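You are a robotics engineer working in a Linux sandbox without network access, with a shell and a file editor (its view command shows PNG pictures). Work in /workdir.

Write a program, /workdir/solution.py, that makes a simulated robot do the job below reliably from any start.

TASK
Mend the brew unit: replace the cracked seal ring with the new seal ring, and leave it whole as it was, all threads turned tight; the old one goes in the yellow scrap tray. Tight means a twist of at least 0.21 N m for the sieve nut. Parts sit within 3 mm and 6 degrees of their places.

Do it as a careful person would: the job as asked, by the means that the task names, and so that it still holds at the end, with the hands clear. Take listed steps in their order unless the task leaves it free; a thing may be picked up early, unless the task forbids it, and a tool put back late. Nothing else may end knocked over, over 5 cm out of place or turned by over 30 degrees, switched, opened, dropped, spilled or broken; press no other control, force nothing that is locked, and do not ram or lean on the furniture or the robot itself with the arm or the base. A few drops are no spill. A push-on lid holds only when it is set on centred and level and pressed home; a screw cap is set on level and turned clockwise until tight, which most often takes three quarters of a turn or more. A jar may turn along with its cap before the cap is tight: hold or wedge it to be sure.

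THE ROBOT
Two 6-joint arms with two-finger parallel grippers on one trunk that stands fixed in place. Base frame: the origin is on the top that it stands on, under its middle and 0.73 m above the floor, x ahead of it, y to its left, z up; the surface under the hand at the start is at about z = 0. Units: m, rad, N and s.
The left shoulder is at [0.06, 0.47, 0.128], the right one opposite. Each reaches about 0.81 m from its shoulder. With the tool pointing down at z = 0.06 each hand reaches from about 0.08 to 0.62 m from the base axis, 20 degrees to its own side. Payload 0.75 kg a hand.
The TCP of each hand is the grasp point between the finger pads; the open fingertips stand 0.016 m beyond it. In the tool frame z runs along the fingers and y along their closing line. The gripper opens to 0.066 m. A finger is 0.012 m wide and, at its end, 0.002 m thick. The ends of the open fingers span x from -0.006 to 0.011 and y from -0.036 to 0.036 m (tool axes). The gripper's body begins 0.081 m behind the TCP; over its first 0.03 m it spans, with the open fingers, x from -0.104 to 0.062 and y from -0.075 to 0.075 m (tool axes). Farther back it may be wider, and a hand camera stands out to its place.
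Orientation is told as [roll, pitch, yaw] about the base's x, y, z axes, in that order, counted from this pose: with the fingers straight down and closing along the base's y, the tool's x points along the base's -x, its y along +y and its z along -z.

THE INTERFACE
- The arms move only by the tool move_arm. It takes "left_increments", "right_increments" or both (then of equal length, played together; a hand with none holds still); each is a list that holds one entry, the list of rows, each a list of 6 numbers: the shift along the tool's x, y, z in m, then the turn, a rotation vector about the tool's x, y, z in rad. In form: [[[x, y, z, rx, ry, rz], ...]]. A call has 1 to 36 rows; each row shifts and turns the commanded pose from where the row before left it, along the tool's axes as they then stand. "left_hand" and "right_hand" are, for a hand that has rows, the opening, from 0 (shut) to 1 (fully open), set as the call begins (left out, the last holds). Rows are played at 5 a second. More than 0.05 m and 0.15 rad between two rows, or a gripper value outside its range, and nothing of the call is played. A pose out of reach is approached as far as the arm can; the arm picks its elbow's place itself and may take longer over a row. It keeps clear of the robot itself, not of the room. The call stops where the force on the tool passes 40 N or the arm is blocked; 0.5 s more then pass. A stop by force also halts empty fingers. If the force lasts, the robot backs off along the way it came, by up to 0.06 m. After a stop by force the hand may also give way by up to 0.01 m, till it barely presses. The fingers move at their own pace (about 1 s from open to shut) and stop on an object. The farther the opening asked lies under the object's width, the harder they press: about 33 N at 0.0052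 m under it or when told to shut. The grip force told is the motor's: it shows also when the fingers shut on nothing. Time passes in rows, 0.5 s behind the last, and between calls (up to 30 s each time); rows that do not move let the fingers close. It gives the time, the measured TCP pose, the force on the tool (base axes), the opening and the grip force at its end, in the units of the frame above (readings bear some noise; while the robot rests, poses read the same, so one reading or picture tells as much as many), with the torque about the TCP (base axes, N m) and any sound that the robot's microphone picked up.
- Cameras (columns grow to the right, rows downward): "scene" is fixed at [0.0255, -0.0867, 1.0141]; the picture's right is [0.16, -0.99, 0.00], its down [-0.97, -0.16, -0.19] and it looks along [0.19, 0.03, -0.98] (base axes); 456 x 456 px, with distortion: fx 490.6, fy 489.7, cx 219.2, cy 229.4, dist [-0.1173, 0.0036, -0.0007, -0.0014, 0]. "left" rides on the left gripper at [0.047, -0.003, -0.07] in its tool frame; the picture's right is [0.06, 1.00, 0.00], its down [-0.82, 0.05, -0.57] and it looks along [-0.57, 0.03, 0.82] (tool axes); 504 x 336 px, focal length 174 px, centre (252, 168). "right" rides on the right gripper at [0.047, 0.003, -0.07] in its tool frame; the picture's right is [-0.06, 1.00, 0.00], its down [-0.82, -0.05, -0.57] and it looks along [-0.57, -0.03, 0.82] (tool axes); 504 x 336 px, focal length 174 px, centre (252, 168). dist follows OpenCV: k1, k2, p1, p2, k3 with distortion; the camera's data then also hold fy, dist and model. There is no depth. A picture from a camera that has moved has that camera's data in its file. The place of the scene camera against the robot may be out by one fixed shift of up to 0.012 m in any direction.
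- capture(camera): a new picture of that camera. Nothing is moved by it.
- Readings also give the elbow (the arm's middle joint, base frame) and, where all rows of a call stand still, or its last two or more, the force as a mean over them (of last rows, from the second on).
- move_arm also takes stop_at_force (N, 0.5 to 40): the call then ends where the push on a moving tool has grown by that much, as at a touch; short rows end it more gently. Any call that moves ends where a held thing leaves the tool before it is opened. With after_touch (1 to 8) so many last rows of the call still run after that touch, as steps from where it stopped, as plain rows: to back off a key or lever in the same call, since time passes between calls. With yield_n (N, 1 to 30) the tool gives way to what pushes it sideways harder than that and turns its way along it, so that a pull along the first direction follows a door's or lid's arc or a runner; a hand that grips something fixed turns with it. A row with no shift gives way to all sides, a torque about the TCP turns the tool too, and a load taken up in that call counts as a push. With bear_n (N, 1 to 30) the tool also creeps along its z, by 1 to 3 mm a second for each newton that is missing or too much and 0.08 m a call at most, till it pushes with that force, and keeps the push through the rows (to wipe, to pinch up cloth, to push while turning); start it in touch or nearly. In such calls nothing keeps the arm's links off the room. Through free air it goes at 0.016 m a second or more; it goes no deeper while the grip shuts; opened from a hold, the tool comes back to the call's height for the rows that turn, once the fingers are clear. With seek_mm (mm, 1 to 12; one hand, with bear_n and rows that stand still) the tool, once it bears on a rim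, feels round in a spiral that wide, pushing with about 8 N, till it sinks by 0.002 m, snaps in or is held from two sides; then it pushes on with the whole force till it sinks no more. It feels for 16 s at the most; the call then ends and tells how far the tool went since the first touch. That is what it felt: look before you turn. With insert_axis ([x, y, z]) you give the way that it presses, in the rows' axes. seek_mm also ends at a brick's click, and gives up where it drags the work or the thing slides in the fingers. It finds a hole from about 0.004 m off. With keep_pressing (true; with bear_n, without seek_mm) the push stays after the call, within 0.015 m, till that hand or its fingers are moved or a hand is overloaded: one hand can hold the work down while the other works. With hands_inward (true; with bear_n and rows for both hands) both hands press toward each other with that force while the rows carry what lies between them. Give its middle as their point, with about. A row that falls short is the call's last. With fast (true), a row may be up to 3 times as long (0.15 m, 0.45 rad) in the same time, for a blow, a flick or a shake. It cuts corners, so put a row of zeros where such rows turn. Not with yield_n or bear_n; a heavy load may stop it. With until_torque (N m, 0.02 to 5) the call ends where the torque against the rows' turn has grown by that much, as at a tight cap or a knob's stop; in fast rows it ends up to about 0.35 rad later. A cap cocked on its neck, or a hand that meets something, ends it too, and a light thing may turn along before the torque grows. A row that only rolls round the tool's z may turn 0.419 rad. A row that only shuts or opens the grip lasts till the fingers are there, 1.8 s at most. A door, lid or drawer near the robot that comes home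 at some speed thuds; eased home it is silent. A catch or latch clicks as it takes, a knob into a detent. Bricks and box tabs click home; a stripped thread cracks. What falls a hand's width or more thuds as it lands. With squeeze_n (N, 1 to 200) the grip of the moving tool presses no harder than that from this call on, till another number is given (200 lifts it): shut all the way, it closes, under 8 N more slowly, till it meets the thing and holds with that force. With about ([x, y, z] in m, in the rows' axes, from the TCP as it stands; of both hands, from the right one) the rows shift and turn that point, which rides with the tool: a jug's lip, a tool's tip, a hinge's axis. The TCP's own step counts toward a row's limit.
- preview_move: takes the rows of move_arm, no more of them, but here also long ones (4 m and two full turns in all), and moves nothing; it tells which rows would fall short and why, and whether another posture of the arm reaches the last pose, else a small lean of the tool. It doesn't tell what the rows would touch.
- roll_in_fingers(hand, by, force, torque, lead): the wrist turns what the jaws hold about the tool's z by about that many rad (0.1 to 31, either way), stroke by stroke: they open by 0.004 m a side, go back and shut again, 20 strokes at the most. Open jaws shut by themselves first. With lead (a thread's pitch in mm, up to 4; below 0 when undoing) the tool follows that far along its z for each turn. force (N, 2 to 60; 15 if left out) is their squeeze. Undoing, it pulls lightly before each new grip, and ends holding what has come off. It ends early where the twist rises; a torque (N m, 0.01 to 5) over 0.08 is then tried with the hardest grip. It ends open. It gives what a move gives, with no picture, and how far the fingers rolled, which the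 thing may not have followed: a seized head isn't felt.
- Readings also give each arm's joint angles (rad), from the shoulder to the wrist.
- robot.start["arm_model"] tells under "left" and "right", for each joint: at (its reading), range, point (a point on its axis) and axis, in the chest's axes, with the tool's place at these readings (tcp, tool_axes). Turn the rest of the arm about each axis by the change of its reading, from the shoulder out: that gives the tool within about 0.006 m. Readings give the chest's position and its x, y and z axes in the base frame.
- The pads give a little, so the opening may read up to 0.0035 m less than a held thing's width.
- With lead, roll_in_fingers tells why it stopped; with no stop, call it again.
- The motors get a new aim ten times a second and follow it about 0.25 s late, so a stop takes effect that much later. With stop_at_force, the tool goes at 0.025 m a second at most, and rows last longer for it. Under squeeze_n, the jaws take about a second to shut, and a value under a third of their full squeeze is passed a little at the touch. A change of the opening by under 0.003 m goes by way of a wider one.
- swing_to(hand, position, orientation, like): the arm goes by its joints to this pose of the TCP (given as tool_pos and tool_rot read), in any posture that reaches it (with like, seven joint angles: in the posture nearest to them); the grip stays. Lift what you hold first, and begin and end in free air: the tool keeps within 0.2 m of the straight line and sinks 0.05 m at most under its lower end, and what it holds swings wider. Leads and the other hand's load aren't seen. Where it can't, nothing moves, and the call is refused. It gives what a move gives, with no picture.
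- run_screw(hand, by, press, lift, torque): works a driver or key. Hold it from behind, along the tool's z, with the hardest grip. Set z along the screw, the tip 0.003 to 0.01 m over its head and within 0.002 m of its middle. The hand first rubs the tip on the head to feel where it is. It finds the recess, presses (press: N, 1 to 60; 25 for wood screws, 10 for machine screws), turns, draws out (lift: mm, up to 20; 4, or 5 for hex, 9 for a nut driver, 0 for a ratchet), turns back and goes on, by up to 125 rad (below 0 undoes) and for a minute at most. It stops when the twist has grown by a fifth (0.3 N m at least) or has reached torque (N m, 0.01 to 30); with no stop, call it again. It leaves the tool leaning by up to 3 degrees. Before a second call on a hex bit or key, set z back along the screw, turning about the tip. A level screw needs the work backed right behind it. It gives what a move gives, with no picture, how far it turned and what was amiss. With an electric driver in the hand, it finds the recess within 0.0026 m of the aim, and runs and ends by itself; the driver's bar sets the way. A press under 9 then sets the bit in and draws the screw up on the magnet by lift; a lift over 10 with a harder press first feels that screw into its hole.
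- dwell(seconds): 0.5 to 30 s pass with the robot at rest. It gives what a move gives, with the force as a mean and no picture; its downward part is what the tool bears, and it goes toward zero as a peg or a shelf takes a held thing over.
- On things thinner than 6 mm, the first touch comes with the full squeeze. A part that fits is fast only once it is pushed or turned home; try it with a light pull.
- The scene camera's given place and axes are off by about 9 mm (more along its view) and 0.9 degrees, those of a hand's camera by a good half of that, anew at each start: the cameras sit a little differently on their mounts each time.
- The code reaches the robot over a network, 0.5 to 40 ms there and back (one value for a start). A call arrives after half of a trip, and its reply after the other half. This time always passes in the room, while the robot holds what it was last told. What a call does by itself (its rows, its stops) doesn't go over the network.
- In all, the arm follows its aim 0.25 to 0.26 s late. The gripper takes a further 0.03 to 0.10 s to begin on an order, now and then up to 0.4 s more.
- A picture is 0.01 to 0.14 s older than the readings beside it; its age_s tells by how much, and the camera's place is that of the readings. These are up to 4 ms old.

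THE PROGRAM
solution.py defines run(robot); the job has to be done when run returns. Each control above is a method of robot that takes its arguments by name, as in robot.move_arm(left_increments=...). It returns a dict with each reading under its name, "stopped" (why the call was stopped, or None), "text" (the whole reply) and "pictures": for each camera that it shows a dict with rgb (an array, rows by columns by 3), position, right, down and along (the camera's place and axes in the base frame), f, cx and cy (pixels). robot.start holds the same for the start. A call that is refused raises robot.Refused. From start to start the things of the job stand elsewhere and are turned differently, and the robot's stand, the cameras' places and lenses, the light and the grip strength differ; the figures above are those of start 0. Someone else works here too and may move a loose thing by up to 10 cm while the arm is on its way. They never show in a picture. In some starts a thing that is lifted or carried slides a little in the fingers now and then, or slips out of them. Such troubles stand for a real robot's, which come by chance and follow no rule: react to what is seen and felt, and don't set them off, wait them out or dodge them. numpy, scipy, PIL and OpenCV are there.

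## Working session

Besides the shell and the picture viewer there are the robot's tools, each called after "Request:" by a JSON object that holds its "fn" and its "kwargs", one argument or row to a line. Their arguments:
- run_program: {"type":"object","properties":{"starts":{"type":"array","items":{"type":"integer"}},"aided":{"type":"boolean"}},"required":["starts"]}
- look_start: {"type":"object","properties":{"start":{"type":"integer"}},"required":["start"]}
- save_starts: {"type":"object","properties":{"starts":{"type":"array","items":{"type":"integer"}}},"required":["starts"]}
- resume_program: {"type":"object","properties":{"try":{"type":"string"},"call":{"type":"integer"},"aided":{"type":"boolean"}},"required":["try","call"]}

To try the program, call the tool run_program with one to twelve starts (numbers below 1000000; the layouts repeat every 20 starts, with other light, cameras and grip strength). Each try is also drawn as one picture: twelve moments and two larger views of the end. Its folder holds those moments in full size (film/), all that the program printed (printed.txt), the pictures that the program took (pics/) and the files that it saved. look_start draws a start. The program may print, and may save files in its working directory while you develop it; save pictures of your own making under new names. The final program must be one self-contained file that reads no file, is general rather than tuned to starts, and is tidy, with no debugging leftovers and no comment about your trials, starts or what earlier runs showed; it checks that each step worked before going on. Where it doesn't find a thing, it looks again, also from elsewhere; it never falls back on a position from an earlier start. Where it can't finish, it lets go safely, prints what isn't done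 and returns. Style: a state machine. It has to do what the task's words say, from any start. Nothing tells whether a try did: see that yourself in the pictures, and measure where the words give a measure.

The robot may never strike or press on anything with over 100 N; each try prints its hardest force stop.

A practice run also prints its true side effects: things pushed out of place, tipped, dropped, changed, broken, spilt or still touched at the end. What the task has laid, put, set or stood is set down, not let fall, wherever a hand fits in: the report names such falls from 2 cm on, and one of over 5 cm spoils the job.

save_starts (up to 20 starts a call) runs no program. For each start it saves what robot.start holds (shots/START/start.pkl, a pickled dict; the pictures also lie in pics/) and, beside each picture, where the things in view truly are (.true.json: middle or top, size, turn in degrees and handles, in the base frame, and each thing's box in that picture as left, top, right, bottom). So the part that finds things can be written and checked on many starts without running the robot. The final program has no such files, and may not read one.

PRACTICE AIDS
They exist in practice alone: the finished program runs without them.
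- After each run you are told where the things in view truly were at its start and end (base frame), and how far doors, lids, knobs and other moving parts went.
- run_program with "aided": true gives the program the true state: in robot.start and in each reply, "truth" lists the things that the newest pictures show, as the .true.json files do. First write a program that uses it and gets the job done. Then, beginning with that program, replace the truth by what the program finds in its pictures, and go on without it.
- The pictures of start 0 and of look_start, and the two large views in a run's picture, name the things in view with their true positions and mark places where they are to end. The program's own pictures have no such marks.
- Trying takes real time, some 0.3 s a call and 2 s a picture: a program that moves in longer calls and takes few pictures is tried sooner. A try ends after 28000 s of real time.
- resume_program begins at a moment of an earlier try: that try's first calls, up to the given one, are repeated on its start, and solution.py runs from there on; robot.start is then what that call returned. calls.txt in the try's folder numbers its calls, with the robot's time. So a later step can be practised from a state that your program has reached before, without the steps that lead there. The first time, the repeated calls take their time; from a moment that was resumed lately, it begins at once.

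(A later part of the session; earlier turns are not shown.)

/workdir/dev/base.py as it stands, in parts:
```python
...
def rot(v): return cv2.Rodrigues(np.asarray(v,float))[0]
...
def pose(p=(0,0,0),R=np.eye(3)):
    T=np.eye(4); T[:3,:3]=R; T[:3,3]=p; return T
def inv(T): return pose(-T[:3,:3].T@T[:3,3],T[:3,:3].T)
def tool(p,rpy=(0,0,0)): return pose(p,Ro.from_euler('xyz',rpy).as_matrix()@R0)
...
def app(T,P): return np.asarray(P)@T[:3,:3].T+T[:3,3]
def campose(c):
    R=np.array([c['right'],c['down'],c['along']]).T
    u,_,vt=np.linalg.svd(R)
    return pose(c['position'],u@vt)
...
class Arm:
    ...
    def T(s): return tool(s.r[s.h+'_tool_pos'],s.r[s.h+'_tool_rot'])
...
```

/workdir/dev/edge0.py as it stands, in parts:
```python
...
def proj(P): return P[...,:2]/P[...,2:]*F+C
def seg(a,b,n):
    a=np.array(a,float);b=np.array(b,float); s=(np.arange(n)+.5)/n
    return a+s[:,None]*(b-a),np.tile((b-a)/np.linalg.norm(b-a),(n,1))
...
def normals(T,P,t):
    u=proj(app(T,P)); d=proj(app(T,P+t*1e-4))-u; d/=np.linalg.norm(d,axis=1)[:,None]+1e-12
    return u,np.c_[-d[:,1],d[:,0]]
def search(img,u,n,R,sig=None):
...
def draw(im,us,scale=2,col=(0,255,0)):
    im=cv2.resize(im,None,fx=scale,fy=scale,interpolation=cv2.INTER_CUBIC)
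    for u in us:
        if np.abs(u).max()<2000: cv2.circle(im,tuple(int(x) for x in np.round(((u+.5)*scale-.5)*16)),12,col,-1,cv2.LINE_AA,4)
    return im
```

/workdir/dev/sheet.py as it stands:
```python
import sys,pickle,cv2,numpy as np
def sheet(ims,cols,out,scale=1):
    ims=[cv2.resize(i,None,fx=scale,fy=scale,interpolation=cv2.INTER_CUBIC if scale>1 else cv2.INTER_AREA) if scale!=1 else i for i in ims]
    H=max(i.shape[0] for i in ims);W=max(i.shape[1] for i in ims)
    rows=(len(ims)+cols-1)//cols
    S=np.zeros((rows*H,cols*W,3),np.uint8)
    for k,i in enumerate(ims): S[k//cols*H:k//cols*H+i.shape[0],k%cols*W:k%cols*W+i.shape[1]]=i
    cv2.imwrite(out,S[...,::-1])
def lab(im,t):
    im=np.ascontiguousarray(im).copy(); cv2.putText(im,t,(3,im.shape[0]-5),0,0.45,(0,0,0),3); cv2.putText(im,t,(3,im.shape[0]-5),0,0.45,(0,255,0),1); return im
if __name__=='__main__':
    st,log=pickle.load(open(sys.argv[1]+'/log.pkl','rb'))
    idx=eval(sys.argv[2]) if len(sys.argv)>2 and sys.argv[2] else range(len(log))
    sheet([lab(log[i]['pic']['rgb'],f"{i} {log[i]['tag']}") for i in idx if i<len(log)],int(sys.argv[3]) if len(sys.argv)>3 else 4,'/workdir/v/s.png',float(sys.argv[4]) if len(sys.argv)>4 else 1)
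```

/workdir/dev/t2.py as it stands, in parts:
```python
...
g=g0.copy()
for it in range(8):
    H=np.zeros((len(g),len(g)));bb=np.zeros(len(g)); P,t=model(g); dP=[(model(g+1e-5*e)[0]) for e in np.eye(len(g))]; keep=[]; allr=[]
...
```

View /workdir/v/s.png

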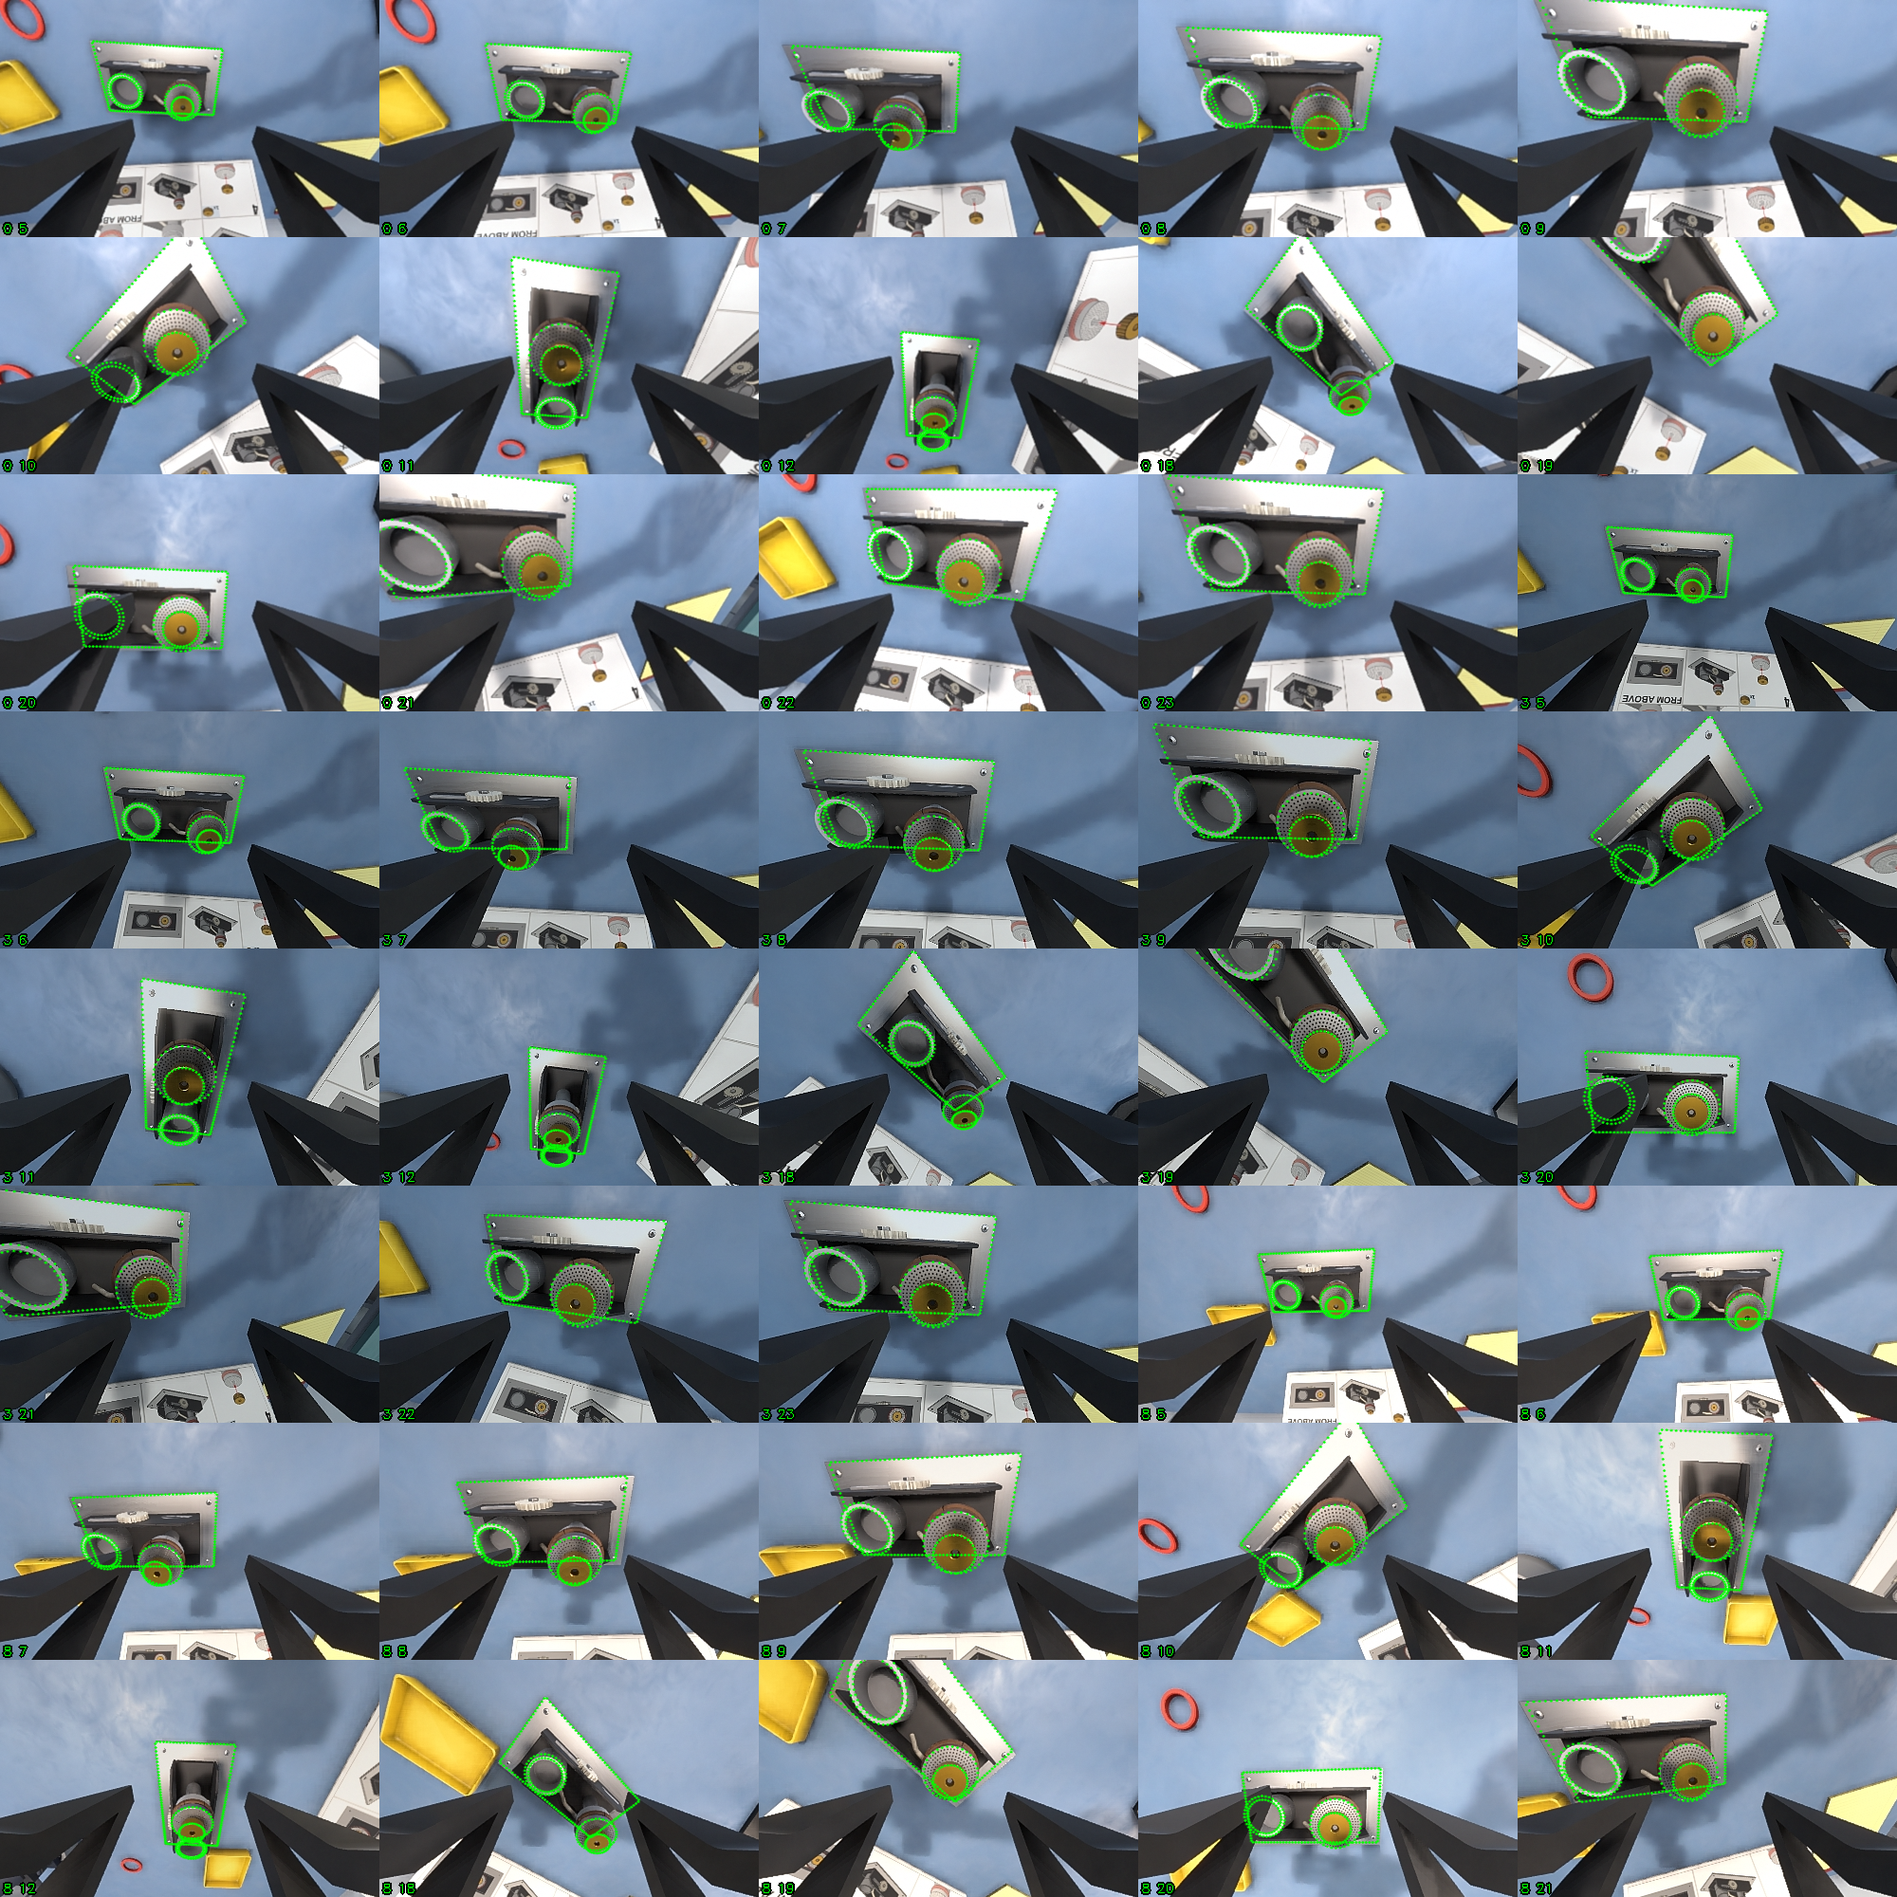

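```bash
cd /workdir; sed -i 's/^g0=.*/g0=np.array([0.06,-0.158,0.066,0.003,-0.091,0.07,0.026,0.0215,0.014,0.0243,0.11])/; s/for it in range(8)/for it in range(16)/; s/if it<3/if it<10/' dev/t2.py; python3 dev/t2.py
```

```text
{'px': 60.35, 'py0': -157.03, 'py1': 67.42, 'pz': 3.0, 'cy': -90.8, 'cz': 69.91, 'cro': 25.94, 'cri': 21.45, 'nr': 14.18, 'sr': 24.69, 'sz': 109.71} 0.34113525225333396
{'px': 60.5, 'py0': -156.33, 'py1': 68.14, 'pz': 3.0, 'cy': -90.61, 'cz': 69.77, 'cro': 25.88, 'cri': 21.4, 'nr': 14.25, 'sr': 24.85, 'sz': 109.6} 0.30435360967396013
{'px': 60.58, 'py0': -155.78, 'py1': 68.59, 'pz': 3.0, 'cy': -90.46, 'cz': 69.61, 'cro': 25.85, 'cri': 21.38, 'nr': 14.28, 'sr': 24.93, 'sz': 109.56} 0.29603879339189193
{'px': 60.61, 'py0': -155.34, 'py1': 68.88, 'pz': 3.0, 'cy': -90.33, 'cz': 69.48, 'cro': 25.82, 'cri': 21.36, 'nr': 14.29, 'sr': 24.96, 'sz': 109.55} 0.2884102649921203
{'px': 60.65, 'py0': -154.99, 'py1': 69.13, 'pz': 3.0, 'cy': -90.25, 'cz': 69.33, 'cro': 25.81, 'cri': 21.35, 'nr': 14.3, 'sr': 24.99, 'sz': 109.56} 0.28565906732281987
{'px': 60.68, 'py0': -154.66, 'py1': 69.34, 'pz': 3.0, 'cy': -90.17, 'cz': 69.2, 'cro': 25.79, 'cri': 21.34, 'nr': 14.31, 'sr': 25.01, 'sz': 109.55} 0.28307477756657323
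{'px': 60.71, 'py0': -154.41, 'py1': 69.5, 'pz': 3.0, 'cy': -90.12, 'cz': 69.09, 'cro': 25.79, 'cri': 21.33, 'nr': 14.32, 'sr': 25.02, 'sz': 109.56} 0.2810714151649968
{'px': 60.73, 'py0': -154.2, 'py1': 69.65, 'pz': 3.0, 'cy': -90.09, 'cz': 69.0, 'cro': 25.78, 'cri': 21.33, 'nr': 14.32, 'sr': 25.03, 'sz': 109.55} 0.28193259238522533
{'px': 60.77, 'py0': -154.05, 'py1': 69.78, 'pz': 3.0, 'cy': -90.08, 'cz': 68.91, 'cro': 25.78, 'cri': 21.33, 'nr': 14.33, 'sr': 25.05, 'sz': 109.54} 0.28028067852512706
{'px': 60.77, 'py0': -153.86, 'py1': 69.89, 'pz': 3.0, 'cy': -90.03, 'cz': 68.84, 'cro': 25.78, 'cri': 21.33, 'nr': 14.33, 'sr': 25.05, 'sz': 109.53} 0.2802816647966103
{'px': 60.77, 'py0': -153.73, 'py1': 69.92, 'pz': 3.0, 'cy': -89.98, 'cz': 68.81, 'cro': 25.76, 'cri': 21.3, 'nr': 14.32, 'sr': 25.03, 'sz': 109.57} 0.278710814186665
{'px': 60.76, 'py0': -153.67, 'py1': 69.94, 'pz': 3.0, 'cy': -89.97, 'cz': 68.79, 'cro': 25.75, 'cri': 21.28, 'nr': 14.32, 'sr': 25.02, 'sz': 109.59} 0.27351671642858194
{'px': 60.76, 'py0': -153.63, 'py1': 69.94, 'pz': 3.0, 'cy': -89.96, 'cz': 68.77, 'cro': 25.74, 'cri': 21.27, 'nr': 14.32, 'sr': 25.02, 'sz': 109.6} 0.27285299822027975
{'px': 60.76, 'py0': -153.61, 'py1': 69.95, 'pz': 3.0, 'cy': -89.96, 'cz': 68.76, 'cro': 25.73, 'cri': 21.26, 'nr': 14.32, 'sr': 25.01, 'sz': 109.61} 0.27132267504511703
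{'px': 60.75, 'py0': -153.58, 'py1': 69.93, 'pz': 3.0, 'cy': -89.94, 'cz': 68.76, 'cro': 25.72, 'cri': 21.25, 'nr': 14.31, 'sr': 25.0, 'sz': 109.62} 0.26909318286143136
{'px': 60.74, 'py0': -153.53, 'py1': 69.93, 'pz': 3.0, 'cy': -89.91, 'cz': 68.75, 'cro': 25.71, 'cri': 21.25, 'nr': 14.31, 'sr': 24.99, 'sz': 109.62} 0.2682691877637883
0 5 [0.2205 0.0879 0.2766] [ 0.002 -0.002  0.   ] [ 7.5 -0.3 -1.7] [ 3.34 -1.91 -0.09]
0 6 [0.2205 0.0494 0.2396] [ 0.005 -0.002 -0.002] [ 6.6  1.6 -1.2] [ 2.83 -2.15 -0.32]
0 7 [0.2198 0.1313 0.198 ] [ 0.005  0.004 -0.003] [ 8.3  1.8 -2.1] [ 3.33 -1.78 -1.  ]
0 8 [0.239  0.0897 0.17  ] [ 0.002  0.    -0.005] [ 7.6  1.5 -2.7] [ 3.23 -1.92 -1.15]
0 9 [0.2608 0.0902 0.1581] [0.005 0.002 0.   ] [ 6.8  1.1 -2.9] [ 3.34 -2.   -1.02]
0 10 [0.2616 0.0905 0.1672] [ 0.003  0.002 -0.703] [ 6.1 -0.5 -1.4] [ 3.   -1.99 -1.24]
0 11 [0.2604 0.0898 0.1682] [-0.001  0.007 -1.501] [ 2.8 -1.9  0.3] [ 2.77 -2.04 -0.95]
0 12 [0.2605 0.171  0.2001] [-0.002  0.005 -1.501] [4.4 0.3 0.8] [ 2.83 -1.46 -0.96]
0 18 [0.221  0.0107 0.1994] [ 0.005 -0.007  0.801] [ 6.3  5.6 -3.6] [ 2.2  -2.   -0.34]
0 19 [0.2603 0.0897 0.1779] [ 0.002 -0.004  0.799] [ 7.3  3.6 -3.5] [ 3.42 -1.52 -0.77]
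0 20 [0.2428 0.0894 0.1776] [0.004 0.401 0.005] [ 4.8  0.6 -4.5] [ 3.48 -1.4  -1.89]
0 21 [0.2607 0.0894 0.177 ] [ 0.306  0.004 -0.004] [ 6.5  1.2 -1.5] [ 3.16 -2.2  -0.5 ]
0 22 [0.2607 0.0901 0.1783] [-0.297 -0.002  0.002] [ 6.5  0.4 -3.7] [ 3.44 -1.45 -1.59]
0 23 [0.2594 0.0911 0.1686] [0.004 0.005 0.002] [ 6.9  1.2 -2.8] [ 3.31 -1.94 -1.  ]
3 5 [0.2714 0.0899 0.2791] [ 0.005 -0.002  0.   ] [5.  4.7 0.1] [3.47 0.65 0.04]
3 6 [0.2695 0.0498 0.2387] [ 0.003 -0.002  0.   ] [ 6.   4.6 -0.6] [ 3.44  0.63 -0.03]
3 7 [0.2691 0.1293 0.199 ] [ 0.004  0.003 -0.004] [ 4.7  5.8 -1.5] [ 3.43  0.64 -0.47]
3 8 [0.2895 0.0895 0.1683] [ 0.002  0.    -0.001] [ 5.8  5.4 -1.9] [ 3.3   0.78 -0.6 ]
3 9 [0.3102 0.0902 0.1572] [0.01  0.007 0.   ] [ 5.6  4.8 -1.7] [ 3.39  0.88 -0.45]
3 10 [0.3105 0.0898 0.1699] [ 0.002  0.003 -0.7  ] [ 5.4  4.3 -0.1] [ 3.45  0.61 -0.32]
3 11 [0.3096 0.0891 0.1689] [-0.004  0.004 -1.503] [ 5.9  4.9 -0.3] [ 3.01  0.5  -0.4 ]
3 12 [0.3094 0.1694 0.1985] [-0.002  0.    -1.499] [ 5.1  3.3 -0.2] [ 3.4   0.88 -0.15]
3 18 [0.2707 0.0096 0.202 ] [ 0.003 -0.002  0.803] [ 5.1  6.8 -2.9] [ 2.51  0.6  -0.18]
3 19 [0.3103 0.0889 0.1793] [ 0.004 -0.002  0.8  ] [ 0.   8.4 10.1] [ 1.44 -0.56 -0.22]
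3 20 [0.2903 0.0905 0.1808] [0.    0.403 0.002] [ 2.7  4.6 -0.4] [ 3.24  0.82 -1.58]
3 21 [0.3106 0.0894 0.1797] [0.305 0.002 0.004] [4.8 5.2 0.9] [3.28 0.45 0.43]
3 22 [0.3105 0.0904 0.1779] [-0.295  0.009  0.   ] [ 4.2  3.8 -3.2] [ 3.19  1.24 -1.21]
3 23 [0.3097 0.09   0.1688] [0.011 0.007 0.002] [ 4.6  5.  -1.4] [ 3.33  0.77 -0.32]
8 5 [0.2706 0.1396 0.2785] [0.003 0.    0.002] [-5.5  8.1  7.7] [-2.81  0.47 -5.89]
8 6 [0.2705 0.1001 0.2397] [ 0.009 -0.002 -0.002] [-5.4  7.6  7.8] [-3.02  0.62 -5.74]
8 7 [0.2708 0.181  0.1984] [0.009 0.003 0.002] [-5.1  8.3  5. ] [-3.14  0.47 -5.51]
8 8 [0.2906 0.1409 0.1681] [0.005 0.002 0.   ] [-4.5  6.8  5.5] [-3.04  0.57 -5.39]
8 9 [0.3109 0.1398 0.1584] [ 0.005  0.003 -0.002] [-4.4  6.4  5.1] [-3.    0.37 -5.31]
8 10 [0.3105 0.1403 0.1674] [ 0.005  0.009 -0.702] [0.  6.5 3.6] [-3.22  0.85 -5.33]
8 11 [0.311  0.1409 0.1685] [-0.001  0.007 -1.499] [2.9 2.6 2.2] [-2.93  1.12 -5.24]
8 12 [0.3096 0.2203 0.1987] [-0.005  0.003 -1.503] [3.1 3.7 1.1] [-2.97  0.98 -5.23]
8 18 [0.2722 0.0602 0.1995] [ 0.007 -0.005  0.803] [-10.2   5.4   9.4] [-3.3   0.3  -5.61]
8 19 [0.3108 0.1409 0.1779] [ 0.012 -0.003  0.8  ] [-9.6  4.3  7.1] [-2.78 -0.13 -5.29]
8 20 [0.2908 0.1404 0.1794] [0.008 0.403 0.005] [-4.1  8.   5.9] [-5.39  0.14 -4.37]
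8 21 [0.3119 0.1394 0.1799] [0.304 0.    0.   ] [-4.7  7.5  6.6] [-3.11  2.26 -5.44]
8 22 [0.3103 0.1419 0.1782] [-0.29   0.007  0.002] [-4.6  6.3  4.5] [-2.92 -1.64 -4.61]
8 23 [0.3108 0.1407 0.1681] [0.009 0.009 0.004] [-4.8  6.6  5.5] [-2.99  0.37 -5.3 ]
16 5 [0.2197 0.1409 0.28  ] [ 0.002 -0.002  0.002] [-3.8  8.8 13.6] [-0.29  1.9  -1.19]
16 6 [0.2198 0.1007 0.2386] [0.003 0.    0.   ] [-4.6  9.6 13.8] [-0.43  1.8  -0.94]
16 7 [0.2197 0.1806 0.199 ] [ 0.    -0.002 -0.003] [-4.5 10.1 11.6] [-0.7   1.91 -0.6 ]
16 8 [0.2406 0.1411 0.1682] [ 0.007  0.    -0.002] [-4.4  9.6 12.1] [-0.62  1.81 -0.41]
16 9 [0.2599 0.14   0.159 ] [ 0.005  0.    -0.005] [-4.2  9.3 11.7] [-0.77  1.82 -0.27]
16 10 [0.2597 0.141  0.1689] [ 0.004  0.005 -0.7  ] [ 1.2 12.4 10.4] [-0.95  1.71 -0.36]
16 11 [0.2597 0.1402 0.1686] [ 0.002  0.005 -1.501] [ 7.8 10.1  8.7] [-1.07  1.74 -0.19]
16 12 [0.2611 0.2211 0.1985] [ 0.     0.004 -1.497] [ 8.  11.   8.7] [-1.43  1.82 -0.33]
16 18 [0.2205 0.0605 0.1971] [ 0.002 -0.007  0.799] [-7.4  6.2 13.1] [-1.47  1.83 -0.63]
16 19 [0.2595 0.141  0.1784] [ 0.003 -0.003  0.797] [-7.2  2.4 12.3] [-0.67  1.83 -0.18]
16 20 [0.2409 0.1401 0.1777] [0.005 0.402 0.002] [-0.1  9.5 15.4] [-1.53  1.57 -0.61]
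16 21 [0.2615 0.1404 0.1781] [0.307 0.    0.007] [-4.4  6.8 13.9] [-0.6   2.12 -0.41]
16 22 [0.2601 0.1408 0.1781] [-0.295  0.003  0.   ] [-4.5 10.9 10.5] [-0.86  1.29 -0.09]
16 23 [0.2618 0.1422 0.1681] [0.005 0.002 0.002] [-4.8  9.7 12.3] [-0.78  1.67 -0.33]
```

```bash
cd /workdir; cat > dev/t3.py <<'E'
from edge0 import *
import itertools
names=['xa','xb','za','zb','x3','ya1','x1','y1','y3','gap']
g0=np.array([0.006,-0.006,0.016,0.016,-0.016,0.002,0.022,0.02,0,0])
def model(g,w):
    xa,xb,za,zb,x3,ya1,x1,y1,y3,gap=g; parts=[]
    for s in (-1,1):
        y=w/2+gap
        parts+=[seg([xa,s*y,za],[xb,s*y,zb],12),seg([xb,s*y,zb],[x3,s*(y+y3),-0.04],24),seg([xa,s*(y+ya1),za],[x1,s*(y+y1),-0.02],24)]
    return np.vstack([p[0] for p in parts]),np.vstack([p[1] for p in parts])
M={}
for h in ('left','right'):
    Ts=[]
    for i in range(20):
        d=pickle.load(open(f'/workdir/shots/{i}/start.pkl','rb')); Ts.append(inv(tool(d[h+'_tool_pos'],d[h+'_tool_rot']))@campose(d['pictures'][h]))
    M[h]=pose(np.mean([T[:3,3] for T in Ts],0),Ro.from_matrix([T[:3,:3] for T in Ts]).mean().as_matrix()); print(M[h])
pickle.dump(M,open('/workdir/dev/M.pkl','wb'))
ims=[]
for i in range(6):
    d=pickle.load(open(f'/workdir/shots/{i}/start.pkl','rb'))
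    ims.append(draw(d['pictures']['left']['rgb'],proj(app(inv(M['left']),model(g0,.066)[0])),1))
sheet(ims,3,'/workdir/v/s.png')
E
time python3 dev/t3.py
```

```text
[[ 0.0599 -0.8167 -0.5739  0.0472]
 [ 0.9982  0.0488  0.0347 -0.0023]
 [-0.0003 -0.575   0.8182 -0.0691]
 [ 0.      0.      0.      1.    ]]
[[-0.0596 -0.8165 -0.5742  0.0469]
 [ 0.9982 -0.0489 -0.034   0.0029]
 [-0.0004 -0.5752  0.818  -0.0697]
 [ 0.      0.      0.      1.    ]]
real	0m0.502s
user	0m0.566s
sys	0m0.101s
```

View /workdir/v/s.png

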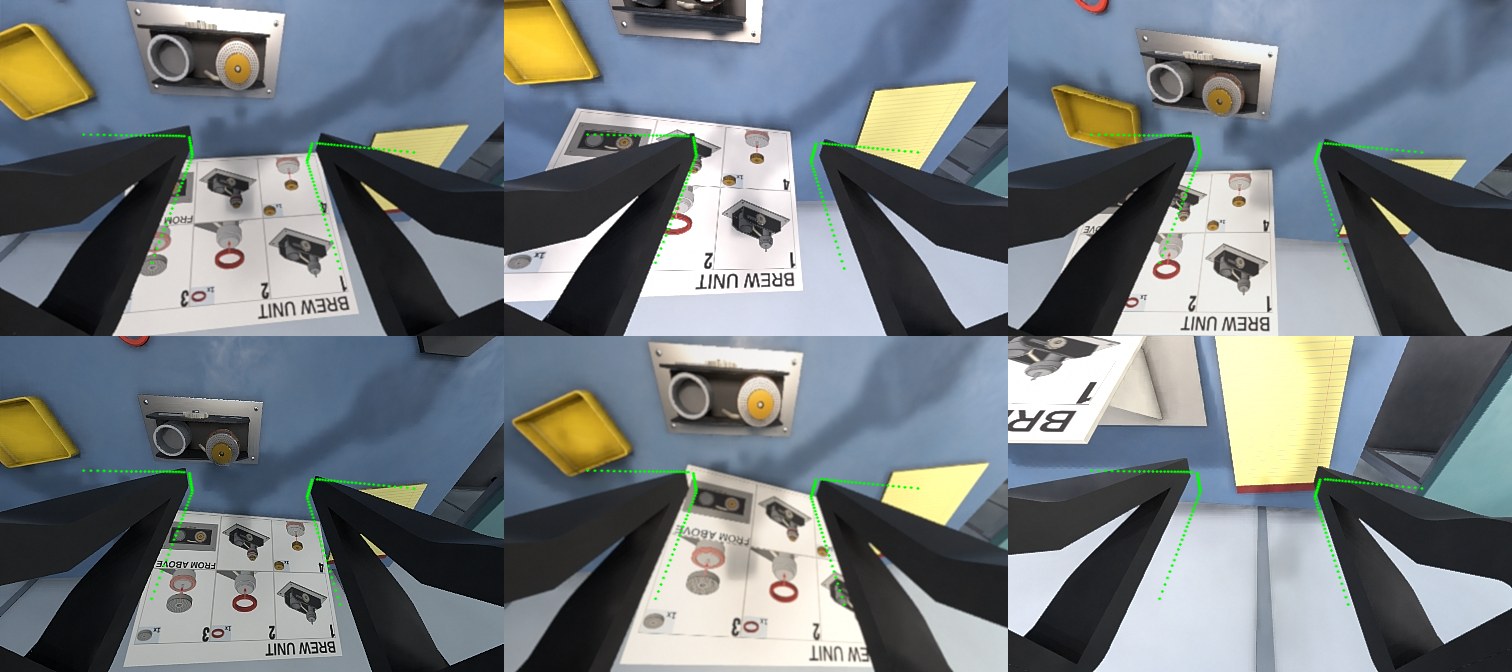

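Request:
{"fn": "save_starts", "kwargs": {
  "starts": [20,21,22,23,24,25,26,27,28,29,30,31,32,33,34,35,36,37,38,39]
}}

```text
shots/20: start.pkl, pics/000_scene.true.json, pics/000_right.true.json, pics/000_left.true.json
shots/21: start.pkl, pics/000_scene.true.json, pics/000_right.true.json, pics/000_left.true.json
shots/22: start.pkl, pics/000_scene.true.json, pics/000_right.true.json, pics/000_left.true.json
shots/23: start.pkl, pics/000_scene.true.json, pics/000_right.true.json, pics/000_left.true.json
shots/24: start.pkl, pics/000_scene.true.json, pics/000_right.true.json, pics/000_left.true.json
shots/25: start.pkl, pics/000_scene.true.json, pics/000_right.true.json, pics/000_left.true.json
shots/26: start.pkl, pics/000_scene.true.json, pics/000_right.true.json, pics/000_left.true.json
shots/27: start.pkl, pics/000_scene.true.json, pics/000_right.true.json, pics/000_left.true.json
shots/28: start.pkl, pics/000_scene.true.json, pics/000_right.true.json, pics/000_left.true.json
shots/29: start.pkl, pics/000_scene.true.json, pics/000_right.true.json, pics/000_left.true.json
shots/30: start.pkl, pics/000_scene.true.json, pics/000_right.true.json, pics/000_left.true.json
shots/31: start.pkl, pics/000_scene.true.json, pics/000_right.true.json, pics/000_left.true.json
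shots/32: start.pkl, pics/000_scene.true.json, pics/000_right.true.json, pics/000_left.true.json
shots/33: start.pkl, pics/000_scene.true.json, pics/000_right.true.json, pics/000_left.true.json
shots/34: start.pkl, pics/000_scene.true.json, pics/000_right.true.json, pics/000_left.true.json
shots/35: start.pkl, pics/000_scene.true.json, pics/000_right.true.json, pics/000_left.true.json
shots/36: start.pkl, pics/000_scene.true.json, pics/000_right.true.json, pics/000_left.true.json
shots/37: start.pkl, pics/000_scene.true.json, pics/000_right.true.json, pics/000_left.true.json
shots/38: start.pkl, pics/000_scene.true.json, pics/000_right.true.json, pics/000_left.true.json
shots/39: start.pkl, pics/000_scene.true.json, pics/000_right.true.json, pics/000_left.true.json
```

Request:
{"fn": "save_starts", "kwargs": {
  "starts": [40,41,42,43,44,45,46,47,48,49,50,51,52,53,54,55,56,57,58,59]
}}

```text
shots/40: start.pkl, pics/000_scene.true.json, pics/000_right.true.json, pics/000_left.true.json
shots/41: start.pkl, pics/000_scene.true.json, pics/000_right.true.json, pics/000_left.true.json
shots/42: start.pkl, pics/000_scene.true.json, pics/000_right.true.json, pics/000_left.true.json
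shots/43: start.pkl, pics/000_scene.true.json, pics/000_right.true.json, pics/000_left.true.json
shots/44: start.pkl, pics/000_scene.true.json, pics/000_right.true.json, pics/000_left.true.json
shots/45: start.pkl, pics/000_scene.true.json, pics/000_right.true.json, pics/000_left.true.json
shots/46: start.pkl, pics/000_scene.true.json, pics/000_right.true.json, pics/000_left.true.json
shots/47: start.pkl, pics/000_scene.true.json, pics/000_right.true.json, pics/000_left.true.json
shots/48: start.pkl, pics/000_scene.true.json, pics/000_right.true.json, pics/000_left.true.json
shots/49: start.pkl, pics/000_scene.true.json, pics/000_right.true.json, pics/000_left.true.json
shots/50: start.pkl, pics/000_scene.true.json, pics/000_right.true.json, pics/000_left.true.json
shots/51: start.pkl, pics/000_scene.true.json, pics/000_right.true.json, pics/000_left.true.json
shots/52: start.pkl, pics/000_scene.true.json, pics/000_right.true.json, pics/000_left.true.json
shots/53: start.pkl, pics/000_scene.true.json, pics/000_right.true.json, pics/000_left.true.json
shots/54: start.pkl, pics/000_scene.true.json, pics/000_right.true.json, pics/000_left.true.json
shots/55: start.pkl, pics/000_scene.true.json, pics/000_right.true.json, pics/000_left.true.json
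shots/56: start.pkl, pics/000_scene.true.json, pics/000_right.true.json, pics/000_left.true.json
shots/57: start.pkl, pics/000_scene.true.json, pics/000_right.true.json, pics/000_left.true.json
shots/58: start.pkl, pics/000_scene.true.json, pics/000_right.true.json, pics/000_left.true.json
shots/59: start.pkl, pics/000_scene.true.json, pics/000_right.true.json, pics/000_left.true.json
```

Request:
{"fn": "save_starts", "kwargs": {
  "starts": [60,61,62,63,64,65,66,67,68,69,70,71,72,73,74,75,76,77,78,79]
}}

```text
shots/60: start.pkl, pics/000_scene.true.json, pics/000_right.true.json, pics/000_left.true.json
shots/61: start.pkl, pics/000_scene.true.json, pics/000_right.true.json, pics/000_left.true.json
shots/62: start.pkl, pics/000_scene.true.json, pics/000_right.true.json, pics/000_left.true.json
shots/63: start.pkl, pics/000_scene.true.json, pics/000_right.true.json, pics/000_left.true.json
shots/64: start.pkl, pics/000_scene.true.json, pics/000_right.true.json, pics/000_left.true.json
shots/65: start.pkl, pics/000_scene.true.json, pics/000_right.true.json, pics/000_left.true.json
shots/66: start.pkl, pics/000_scene.true.json, pics/000_right.true.json, pics/000_left.true.json
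shots/67: start.pkl, pics/000_scene.true.json, pics/000_right.true.json, pics/000_left.true.json
shots/68: start.pkl, pics/000_scene.true.json, pics/000_right.true.json, pics/000_left.true.json
shots/69: start.pkl, pics/000_scene.true.json, pics/000_right.true.json, pics/000_left.true.json
shots/70: start.pkl, pics/000_scene.true.json, pics/000_right.true.json, pics/000_left.true.json
shots/71: start.pkl, pics/000_scene.true.json, pics/000_right.true.json, pics/000_left.true.json
shots/72: start.pkl, pics/000_scene.true.json, pics/000_right.true.json, pics/000_left.true.json
shots/73: start.pkl, pics/000_scene.true.json, pics/000_right.true.json, pics/000_left.true.json
shots/74: start.pkl, pics/000_scene.true.json, pics/000_right.true.json, pics/000_left.true.json
shots/75: start.pkl, pics/000_scene.true.json, pics/000_right.true.json, pics/000_left.true.json
shots/76: start.pkl, pics/000_scene.true.json, pics/000_right.true.json, pics/000_left.true.json
shots/77: start.pkl, pics/000_scene.true.json, pics/000_right.true.json, pics/000_left.true.json
shots/78: start.pkl, pics/000_scene.true.json, pics/000_right.true.json, pics/000_left.true.json
shots/79: start.pkl, pics/000_scene.true.json, pics/000_right.true.json, pics/000_left.true.json
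```

```bash
cd /workdir; python3 -c "
import pickle,json
for i in [0,20,40,60,5,25,45,65,6,26,46,66]:
    d=pickle.load(open(f'shots/{i}/start.pkl','rb'))
    T={}
    for c in ['scene','left','right']:
        for t in json.load(open(f'shots/{i}/pics/000_{c}.true.json'))['things']: T.setdefault(t['name'],t)
    print('---',i,'L',d['left_tool_pos'],'R',d['right_tool_pos'],d['pictures']['left']['f'],d['pictures']['scene']['position'],d['pictures']['scene']['f'],[(T[n]['centre'],T[n]['yaw']) for n in ('sieve nut','new seal ring','scrap tray','leaflet') if n in T])
"
cat > dev/t3.py <<'E'
from edge0 import *
import itertools
names=['xa','xb','za','zb','x3','ya1','x1','y1','y3','gap']
g0=np.array([0.007,-0.004,0.016,0.016,-0.008,0.001,0.014,0.02,0,0])
def model(g,w):
    xa,xb,za,zb,x3,ya1,x1,y1,y3,gap=g; parts=[]
    for s in (-1,1):
        y=w/2+gap
        pp=[seg([xa,s*y,za],[xb,s*y,zb],12),seg([xb,s*y,zb],[x3,s*(y+y3),-0.04],24),seg([x1,s*(y+y1),-0.02],[xa,s*(y+ya1),za],24)]
        parts+=[(a,b*s) for a,b in pp]
    return np.vstack([p[0] for p in parts]),np.vstack([p[1] for p in parts])
M=pickle.load(open('/workdir/dev/M.pkl','rb'))
cams=[]
pre=lambda im:np.sqrt(im.astype(np.float32)/255)*255
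for i in range(80):
    d=pickle.load(open(f'/workdir/shots/{i}/start.pkl','rb'))
    for h in M:
        v=[(pre(d['pictures'][h]['rgb']),d[h+'_width'])]
        if i in (0,3,8,16):
            st,log=pickle.load(open(f'/workdir/runs/004_start{i}/log.pkl','rb'))
            v+=[(pre(l['pic']['rgb']),l['r'][h+'_width']) for l in log[:6] if l['h']==h]
        cams.append(dict(i=i,h=h,v=v,x=np.zeros(6),rgb=d['pictures'][h]['rgb']))
def Tof(c,x): return inv(pose(M[c['h']][:3,3]+x[:3],rot(x[3:])@M[c['h']][:3,:3]))
def coarse(c,g):
    img,w=c['v'][0]; P,t=model(g,w)
    b=cv2.GaussianBlur(img.max(2),(0,0),2); gx=cv2.Sobel(b,-1,1,0)/8; gy=cv2.Sobel(b,-1,0,1)/8
    D=np.array(list(itertools.product(*[np.arange(-.012,.0121,.001)]*3)))
    T=Tof(c,np.zeros(6)); u,nn=normals(T,P,t)
    U=np.clip(np.round(proj(app(T,P)[None]-(D@T[:3,:3].T)[:,None])).astype(int),0,[503,335])
    sc=np.clip(gx[U[...,1],U[...,0]]*nn[:,0]+gy[U[...,1],U[...,0]]*nn[:,1],-10,10).mean(1)
    c['x']=np.r_[D[np.abs(sc).argmax()],0,0,0]; c['sc']=sc[np.abs(sc).argmax()]
g=g0.copy(); sig=np.array([.003]*3+[.006]*3)
for it in range(24):
    if it in (0,8): 
        for c in cams: coarse(c,g)
    H=np.eye(len(g))/.01**2;bb=(g0-g)/.01**2; keep=[]; allr=[]
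    for c in cams:
        A=[];B=[];r=[];w=[]
        for img,wd in c['v']:
            P,t=model(g,wd); T=Tof(c,c['x']);u,nn=normals(T,P,t); v,ok=search(img,u,nn,6 if it<12 else 2)
            r_=((v-u)*nn).sum(1); r.append(r_); w.append(ok/(1+(r_/(3 if it<12 else .6))**2)**2*(5 if len(c['v'])>1 else 1)); allr+=list(r_[ok])
            A.append(np.array([((proj(app(Tof(c,c['x']+1e-5*e),P))-u)*nn).sum(1)/1e-5 for e in np.eye(6)]).T)
            B.append(np.array([((proj(app(T,model(g+1e-5*e,wd)[0]))-u)*nn).sum(1)/1e-5 for e in np.eye(len(g))]).T)
        A=np.vstack(A);B=np.vstack(B);r=np.hstack(r);w=np.hstack(w); c['res']=np.median(np.abs(r))
        Ai=np.linalg.inv(A.T@(A*w[:,None])+np.diag(1/sig**2)); AB=A.T@(B*w[:,None]); ar=A.T@(w*r)-c['x']/sig**2
        H+=B.T@(B*w[:,None])-AB.T@Ai@AB; bb+=B.T@(w*r)-AB.T@Ai@ar; keep.append((Ai,AB,ar))
    dg=np.linalg.solve(H,bb); g+=dg
    for c,(Ai,AB,ar) in zip(cams,keep): c['x']+=Ai@(ar-AB@dg)
    print(dict(zip(names,(g*1000).round(2).tolist())),np.median(np.abs(allr)))
print(np.sqrt(np.diag(np.linalg.inv(H)))*1000)
for h in M:
    X=np.array([c['x'] for c in cams if c['h']==h])*1000; print(h,X.mean(0),X.std(0),np.abs(X).max(0))
print(np.sort([c['res'] for c in cams])[-10:],np.sort([c['sc'] for c in cams])[[0,1,-2,-1]])
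pickle.dump({(c['i'],c['h']):inv(Tof(c,c['x'])) for c in cams},open('/workdir/dev/mounts.pkl','wb'))
sheet([draw(c['rgb'],proj(app(Tof(c,c['x']),model(g,.066)[0])),2) for c in cams[:4]],2,'/workdir/v/s.png')
E
time python3 dev/t3.py
```

```text
--- 0 L [0.2732, 0.0928, 0.2753] R [0.3009, -0.1852, 0.2759] 174.3 [ 0.0255 -0.0867  1.0141] 490.6 [([0.26, 0.09, 0.118], -90.0), ([0.178, -0.146, 0.004], 31.0), ([0.299, -0.226, 0.013], -71.0), ([0.547, 0.077, 0.133], -86.0)]
--- 20 L [0.2794, 0.0708, 0.2748] R [0.2626, -0.1186, 0.2978] 174.3 [-0.143   0.2583  1.2924] 557.9 [([0.26, 0.09, 0.118], -90.0), ([0.178, -0.146, 0.004], 31.0), ([0.299, -0.226, 0.013], -71.0), ([0.547, 0.077, 0.133], -86.0)]
--- 40 L [0.2749, 0.0878, 0.2746] R [0.3055, -0.1769, 0.2762] 174.3 [-0.1975 -0.126   1.3124] 557.9 [([0.26, 0.09, 0.118], -90.0), ([0.178, -0.146, 0.004], 31.0), ([0.299, -0.226, 0.013], -71.0), ([0.547, 0.077, 0.133], -86.0)]
--- 60 L [0.2757, 0.0847, 0.2748] R [0.26, -0.1238, 0.3034] 174.3 [-0.1194  0.2715  1.2957] 557.9 [([0.26, 0.09, 0.118], -90.0), ([0.178, -0.146, 0.004], 31.0), ([0.299, -0.226, 0.013], -71.0), ([0.547, 0.077, 0.133], -86.0)]
--- 5 L [0.3968, 0.47, 0.3011] R [0.3162, -0.2734, 0.3079] 174.3 [-0.2468 -0.5405  0.8244] 414.8 [([0.16, 0.09, 0.118], -90.0), ([0.026, -0.26, 0.004], -112.0), ([0.211, -0.247, 0.013], -87.0), ([0.35, 0.158, 0.133], -86.0)]
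--- 25 L [0.3003, 0.4703, 0.3229] R [0.2979, -0.2937, 0.3288] 174.3 [-0.2953  0.0564  1.0712] 410.9 [([0.16, 0.09, 0.118], -90.0), ([0.026, -0.26, 0.004], -112.0), ([0.211, -0.247, 0.013], -87.0), ([0.35, 0.158, 0.133], -86.0)]
--- 45 L [0.3965, 0.47, 0.2695] R [0.318, -0.2711, 0.2765] 174.3 [-0.1916  0.0703  1.0972] 405.6 [([0.16, 0.09, 0.118], -90.0), ([0.026, -0.26, 0.004], -112.0), ([0.211, -0.247, 0.013], -87.0), ([0.35, 0.158, 0.133], -86.0)]
--- 65 L [0.3963, 0.4701, 0.2707] R [0.373, -0.3688, 0.2767] 174.3 [-0.2633  0.0566  1.0959] 413.3 [([0.16, 0.09, 0.118], -90.0), ([0.026, -0.26, 0.004], -112.0), ([0.211, -0.247, 0.013], -87.0), ([0.35, 0.158, 0.133], -86.0)]
--- 6 L [0.3639, 0.3205, 0.2762] R [0.2808, -0.0676, 0.2743] 174.3 [-0.1044  0.0759  0.9892] 399.2 [([0.21, 0.09, 0.118], -90.0), ([0.118, 0.15, 0.004], -132.0), ([0.097, -0.171, 0.013], -53.0), ([0.447, 0.122, 0.133], -74.0)]
--- 26 L [0.3708, 0.3153, 0.2763] R [0.2841, -0.0538, 0.2744] 174.3 [-0.1463 -0.4525  0.8028] 473.1 [([0.21, 0.09, 0.118], -90.0), ([0.118, 0.15, 0.004], -132.0), ([0.097, -0.171, 0.013], -53.0), ([0.447, 0.122, 0.133], -74.0)]
--- 46 L [0.3324, 0.2541, 0.276] R [0.2847, -0.0524, 0.2746] 174.3 [-0.0677 -0.24    0.9381] 405.1 [([0.21, 0.09, 0.118], -90.0), ([0.118, 0.15, 0.004], -132.0), ([0.097, -0.171, 0.013], -53.0), ([0.447, 0.122, 0.133], -74.0)]
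--- 66 L [0.2922, 0.1997, 0.2761] R [0.2809, -0.0678, 0.2747] 174.3 [-0.0243 -0.1906  0.9603] 427.2 [([0.21, 0.09, 0.118], -90.0), ([0.118, 0.15, 0.004], -132.0), ([0.097, -0.171, 0.013], -53.0), ([0.447, 0.122, 0.133], -74.0)]
{'xa': 7.73, 'xb': -2.17, 'za': 17.56, 'zb': 16.93, 'x3': -15.18, 'ya1': 1.62, 'x1': 15.6, 'y1': 17.05, 'y3': 2.45, 'gap': 0.1} 1.119914837167688
{'xa': 7.85, 'xb': -1.82, 'za': 17.03, 'zb': 17.04, 'x3': -20.74, 'ya1': 2.0, 'x1': 15.47, 'y1': 17.6, 'y3': 4.93, 'gap': 0.02} 0.21399511024055878
{'xa': 7.9, 'xb': -1.75, 'za': 16.87, 'zb': 16.93, 'x3': -22.48, 'ya1': 2.06, 'x1': 15.43, 'y1': 17.78, 'y3': 5.79, 'gap': -0.02} 0.13924206793192806
{'xa': 7.9, 'xb': -1.76, 'za': 16.89, 'zb': 16.96, 'x3': -22.62, 'ya1': 2.04, 'x1': 15.42, 'y1': 17.79, 'y3': 5.85, 'gap': -0.01} 0.1287843473241753
{'xa': 7.9, 'xb': -1.75, 'za': 16.88, 'zb': 16.95, 'x3': -22.64, 'ya1': 2.04, 'x1': 15.42, 'y1': 17.81, 'y3': 5.86, 'gap': -0.02} 0.12806331738713667
{'xa': 7.9, 'xb': -1.75, 'za': 16.88, 'zb': 16.95, 'x3': -22.65, 'ya1': 2.04, 'x1': 15.42, 'y1': 17.81, 'y3': 5.87, 'gap': -0.01} 0.12797644734321617
{'xa': 7.9, 'xb': -1.75, 'za': 16.88, 'zb': 16.95, 'x3': -22.65, 'ya1': 2.03, 'x1': 15.42, 'y1': 17.81, 'y3': 5.87, 'gap': -0.01} 0.12847805768046
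{'xa': 7.89, 'xb': -1.75, 'za': 16.88, 'zb': 16.96, 'x3': -22.65, 'ya1': 2.05, 'x1': 15.42, 'y1': 17.81, 'y3': 5.87, 'gap': -0.01} 0.12910409644107534
{'xa': 7.92, 'xb': -1.77, 'za': 16.92, 'zb': 16.96, 'x3': -22.61, 'ya1': 1.93, 'x1': 15.45, 'y1': 17.73, 'y3': 5.84, 'gap': -0.02} 0.6164574474041298
{'xa': 7.89, 'xb': -1.77, 'za': 16.93, 'zb': 16.99, 'x3': -22.67, 'ya1': 2.02, 'x1': 15.42, 'y1': 17.8, 'y3': 5.86, 'gap': -0.01} 0.13610365241606348
{'xa': 7.89, 'xb': -1.76, 'za': 16.92, 'zb': 16.99, 'x3': -22.67, 'ya1': 2.01, 'x1': 15.42, 'y1': 17.82, 'y3': 5.87, 'gap': -0.01} 0.1293063350004962
{'xa': 7.89, 'xb': -1.77, 'za': 16.93, 'zb': 16.99, 'x3': -22.68, 'ya1': 2.01, 'x1': 15.41, 'y1': 17.84, 'y3': 5.87, 'gap': -0.01} 0.12821608781693483
{'xa': 7.94, 'xb': -1.75, 'za': 16.89, 'zb': 16.96, 'x3': -22.66, 'ya1': 1.87, 'x1': 15.38, 'y1': 17.89, 'y3': 5.87, 'gap': -0.02} 0.1260449215756218
{'xa': 7.96, 'xb': -1.75, 'za': 16.89, 'zb': 16.95, 'x3': -22.65, 'ya1': 1.8, 'x1': 15.37, 'y1': 17.91, 'y3': 5.87, 'gap': -0.02} 0.12553934752798215
{'xa': 7.96, 'xb': -1.75, 'za': 16.89, 'zb': 16.95, 'x3': -22.65, 'ya1': 1.79, 'x1': 15.37, 'y1': 17.92, 'y3': 5.87, 'gap': -0.02} 0.12522778659891554
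{'xa': 7.97, 'xb': -1.75, 'za': 16.88, 'zb': 16.94, 'x3': -22.66, 'ya1': 1.78, 'x1': 15.37, 'y1': 17.92, 'y3': 5.88, 'gap': -0.02} 0.1248287484036662
{'xa': 7.97, 'xb': -1.75, 'za': 16.88, 'zb': 16.94, 'x3': -22.66, 'ya1': 1.79, 'x1': 15.37, 'y1': 17.91, 'y3': 5.88, 'gap': -0.02} 0.12512165307858084
{'xa': 7.97, 'xb': -1.75, 'za': 16.89, 'zb': 16.94, 'x3': -22.66, 'ya1': 1.78, 'x1': 15.37, 'y1': 17.93, 'y3': 5.88, 'gap': -0.02} 0.1251722760482663
{'xa': 7.97, 'xb': -1.74, 'za': 16.88, 'zb': 16.94, 'x3': -22.66, 'ya1': 1.77, 'x1': 15.37, 'y1': 17.93, 'y3': 5.88, 'gap': -0.02} 0.12574942409850204
{'xa': 7.97, 'xb': -1.74, 'za': 16.88, 'zb': 16.94, 'x3': -22.66, 'ya1': 1.79, 'x1': 15.37, 'y1': 17.92, 'y3': 5.88, 'gap': -0.02} 0.12572117522239815
{'xa': 7.97, 'xb': -1.74, 'za': 16.88, 'zb': 16.94, 'x3': -22.66, 'ya1': 1.78, 'x1': 15.37, 'y1': 17.92, 'y3': 5.88, 'gap': -0.02} 0.12508707865966467
{'xa': 7.97, 'xb': -1.75, 'za': 16.89, 'zb': 16.94, 'x3': -22.66, 'ya1': 1.77, 'x1': 15.37, 'y1': 17.92, 'y3': 5.88, 'gap': -0.02} 0.12501959502548995
{'xa': 7.97, 'xb': -1.75, 'za': 16.89, 'zb': 16.94, 'x3': -22.66, 'ya1': 1.77, 'x1': 15.37, 'y1': 17.92, 'y3': 5.88, 'gap': -0.02} 0.12507398426397243
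{'xa': 7.97, 'xb': -1.75, 'za': 16.89, 'zb': 16.94, 'x3': -22.65, 'ya1': 1.77, 'x1': 15.37, 'y1': 17.93, 'y3': 5.87, 'gap': -0.02} 0.12531752884235542
[0.2463 0.2432 0.2469 0.2467 0.26   0.1661 0.2466 0.1707 0.0465 0.0185]
left [-0.0554 -0.4353  0.0382 -0.6944 -0.149  -1.8673] [4.586  3.2134 5.6836 3.3648 3.0764 4.2761] [10.616   9.3876 13.9638 10.7546  6.5826 13.263 ]
right [ 0.0669 -0.2756 -0.0463  1.6615  0.1475  1.2611] [3.4818 2.9897 4.6023 4.0635 3.1724 4.6506] [ 8.8888  8.0658 11.8278 12.542   9.6081 11.8908]
[0.1701 0.172  0.1812 0.1816 0.1821 0.1893 0.1912 0.206  0.2224 0.3581] [ 5.9306  7.8583 10.     10.    ]
real	0m37.824s
user	0m35.148s
sys	0m2.581s
```

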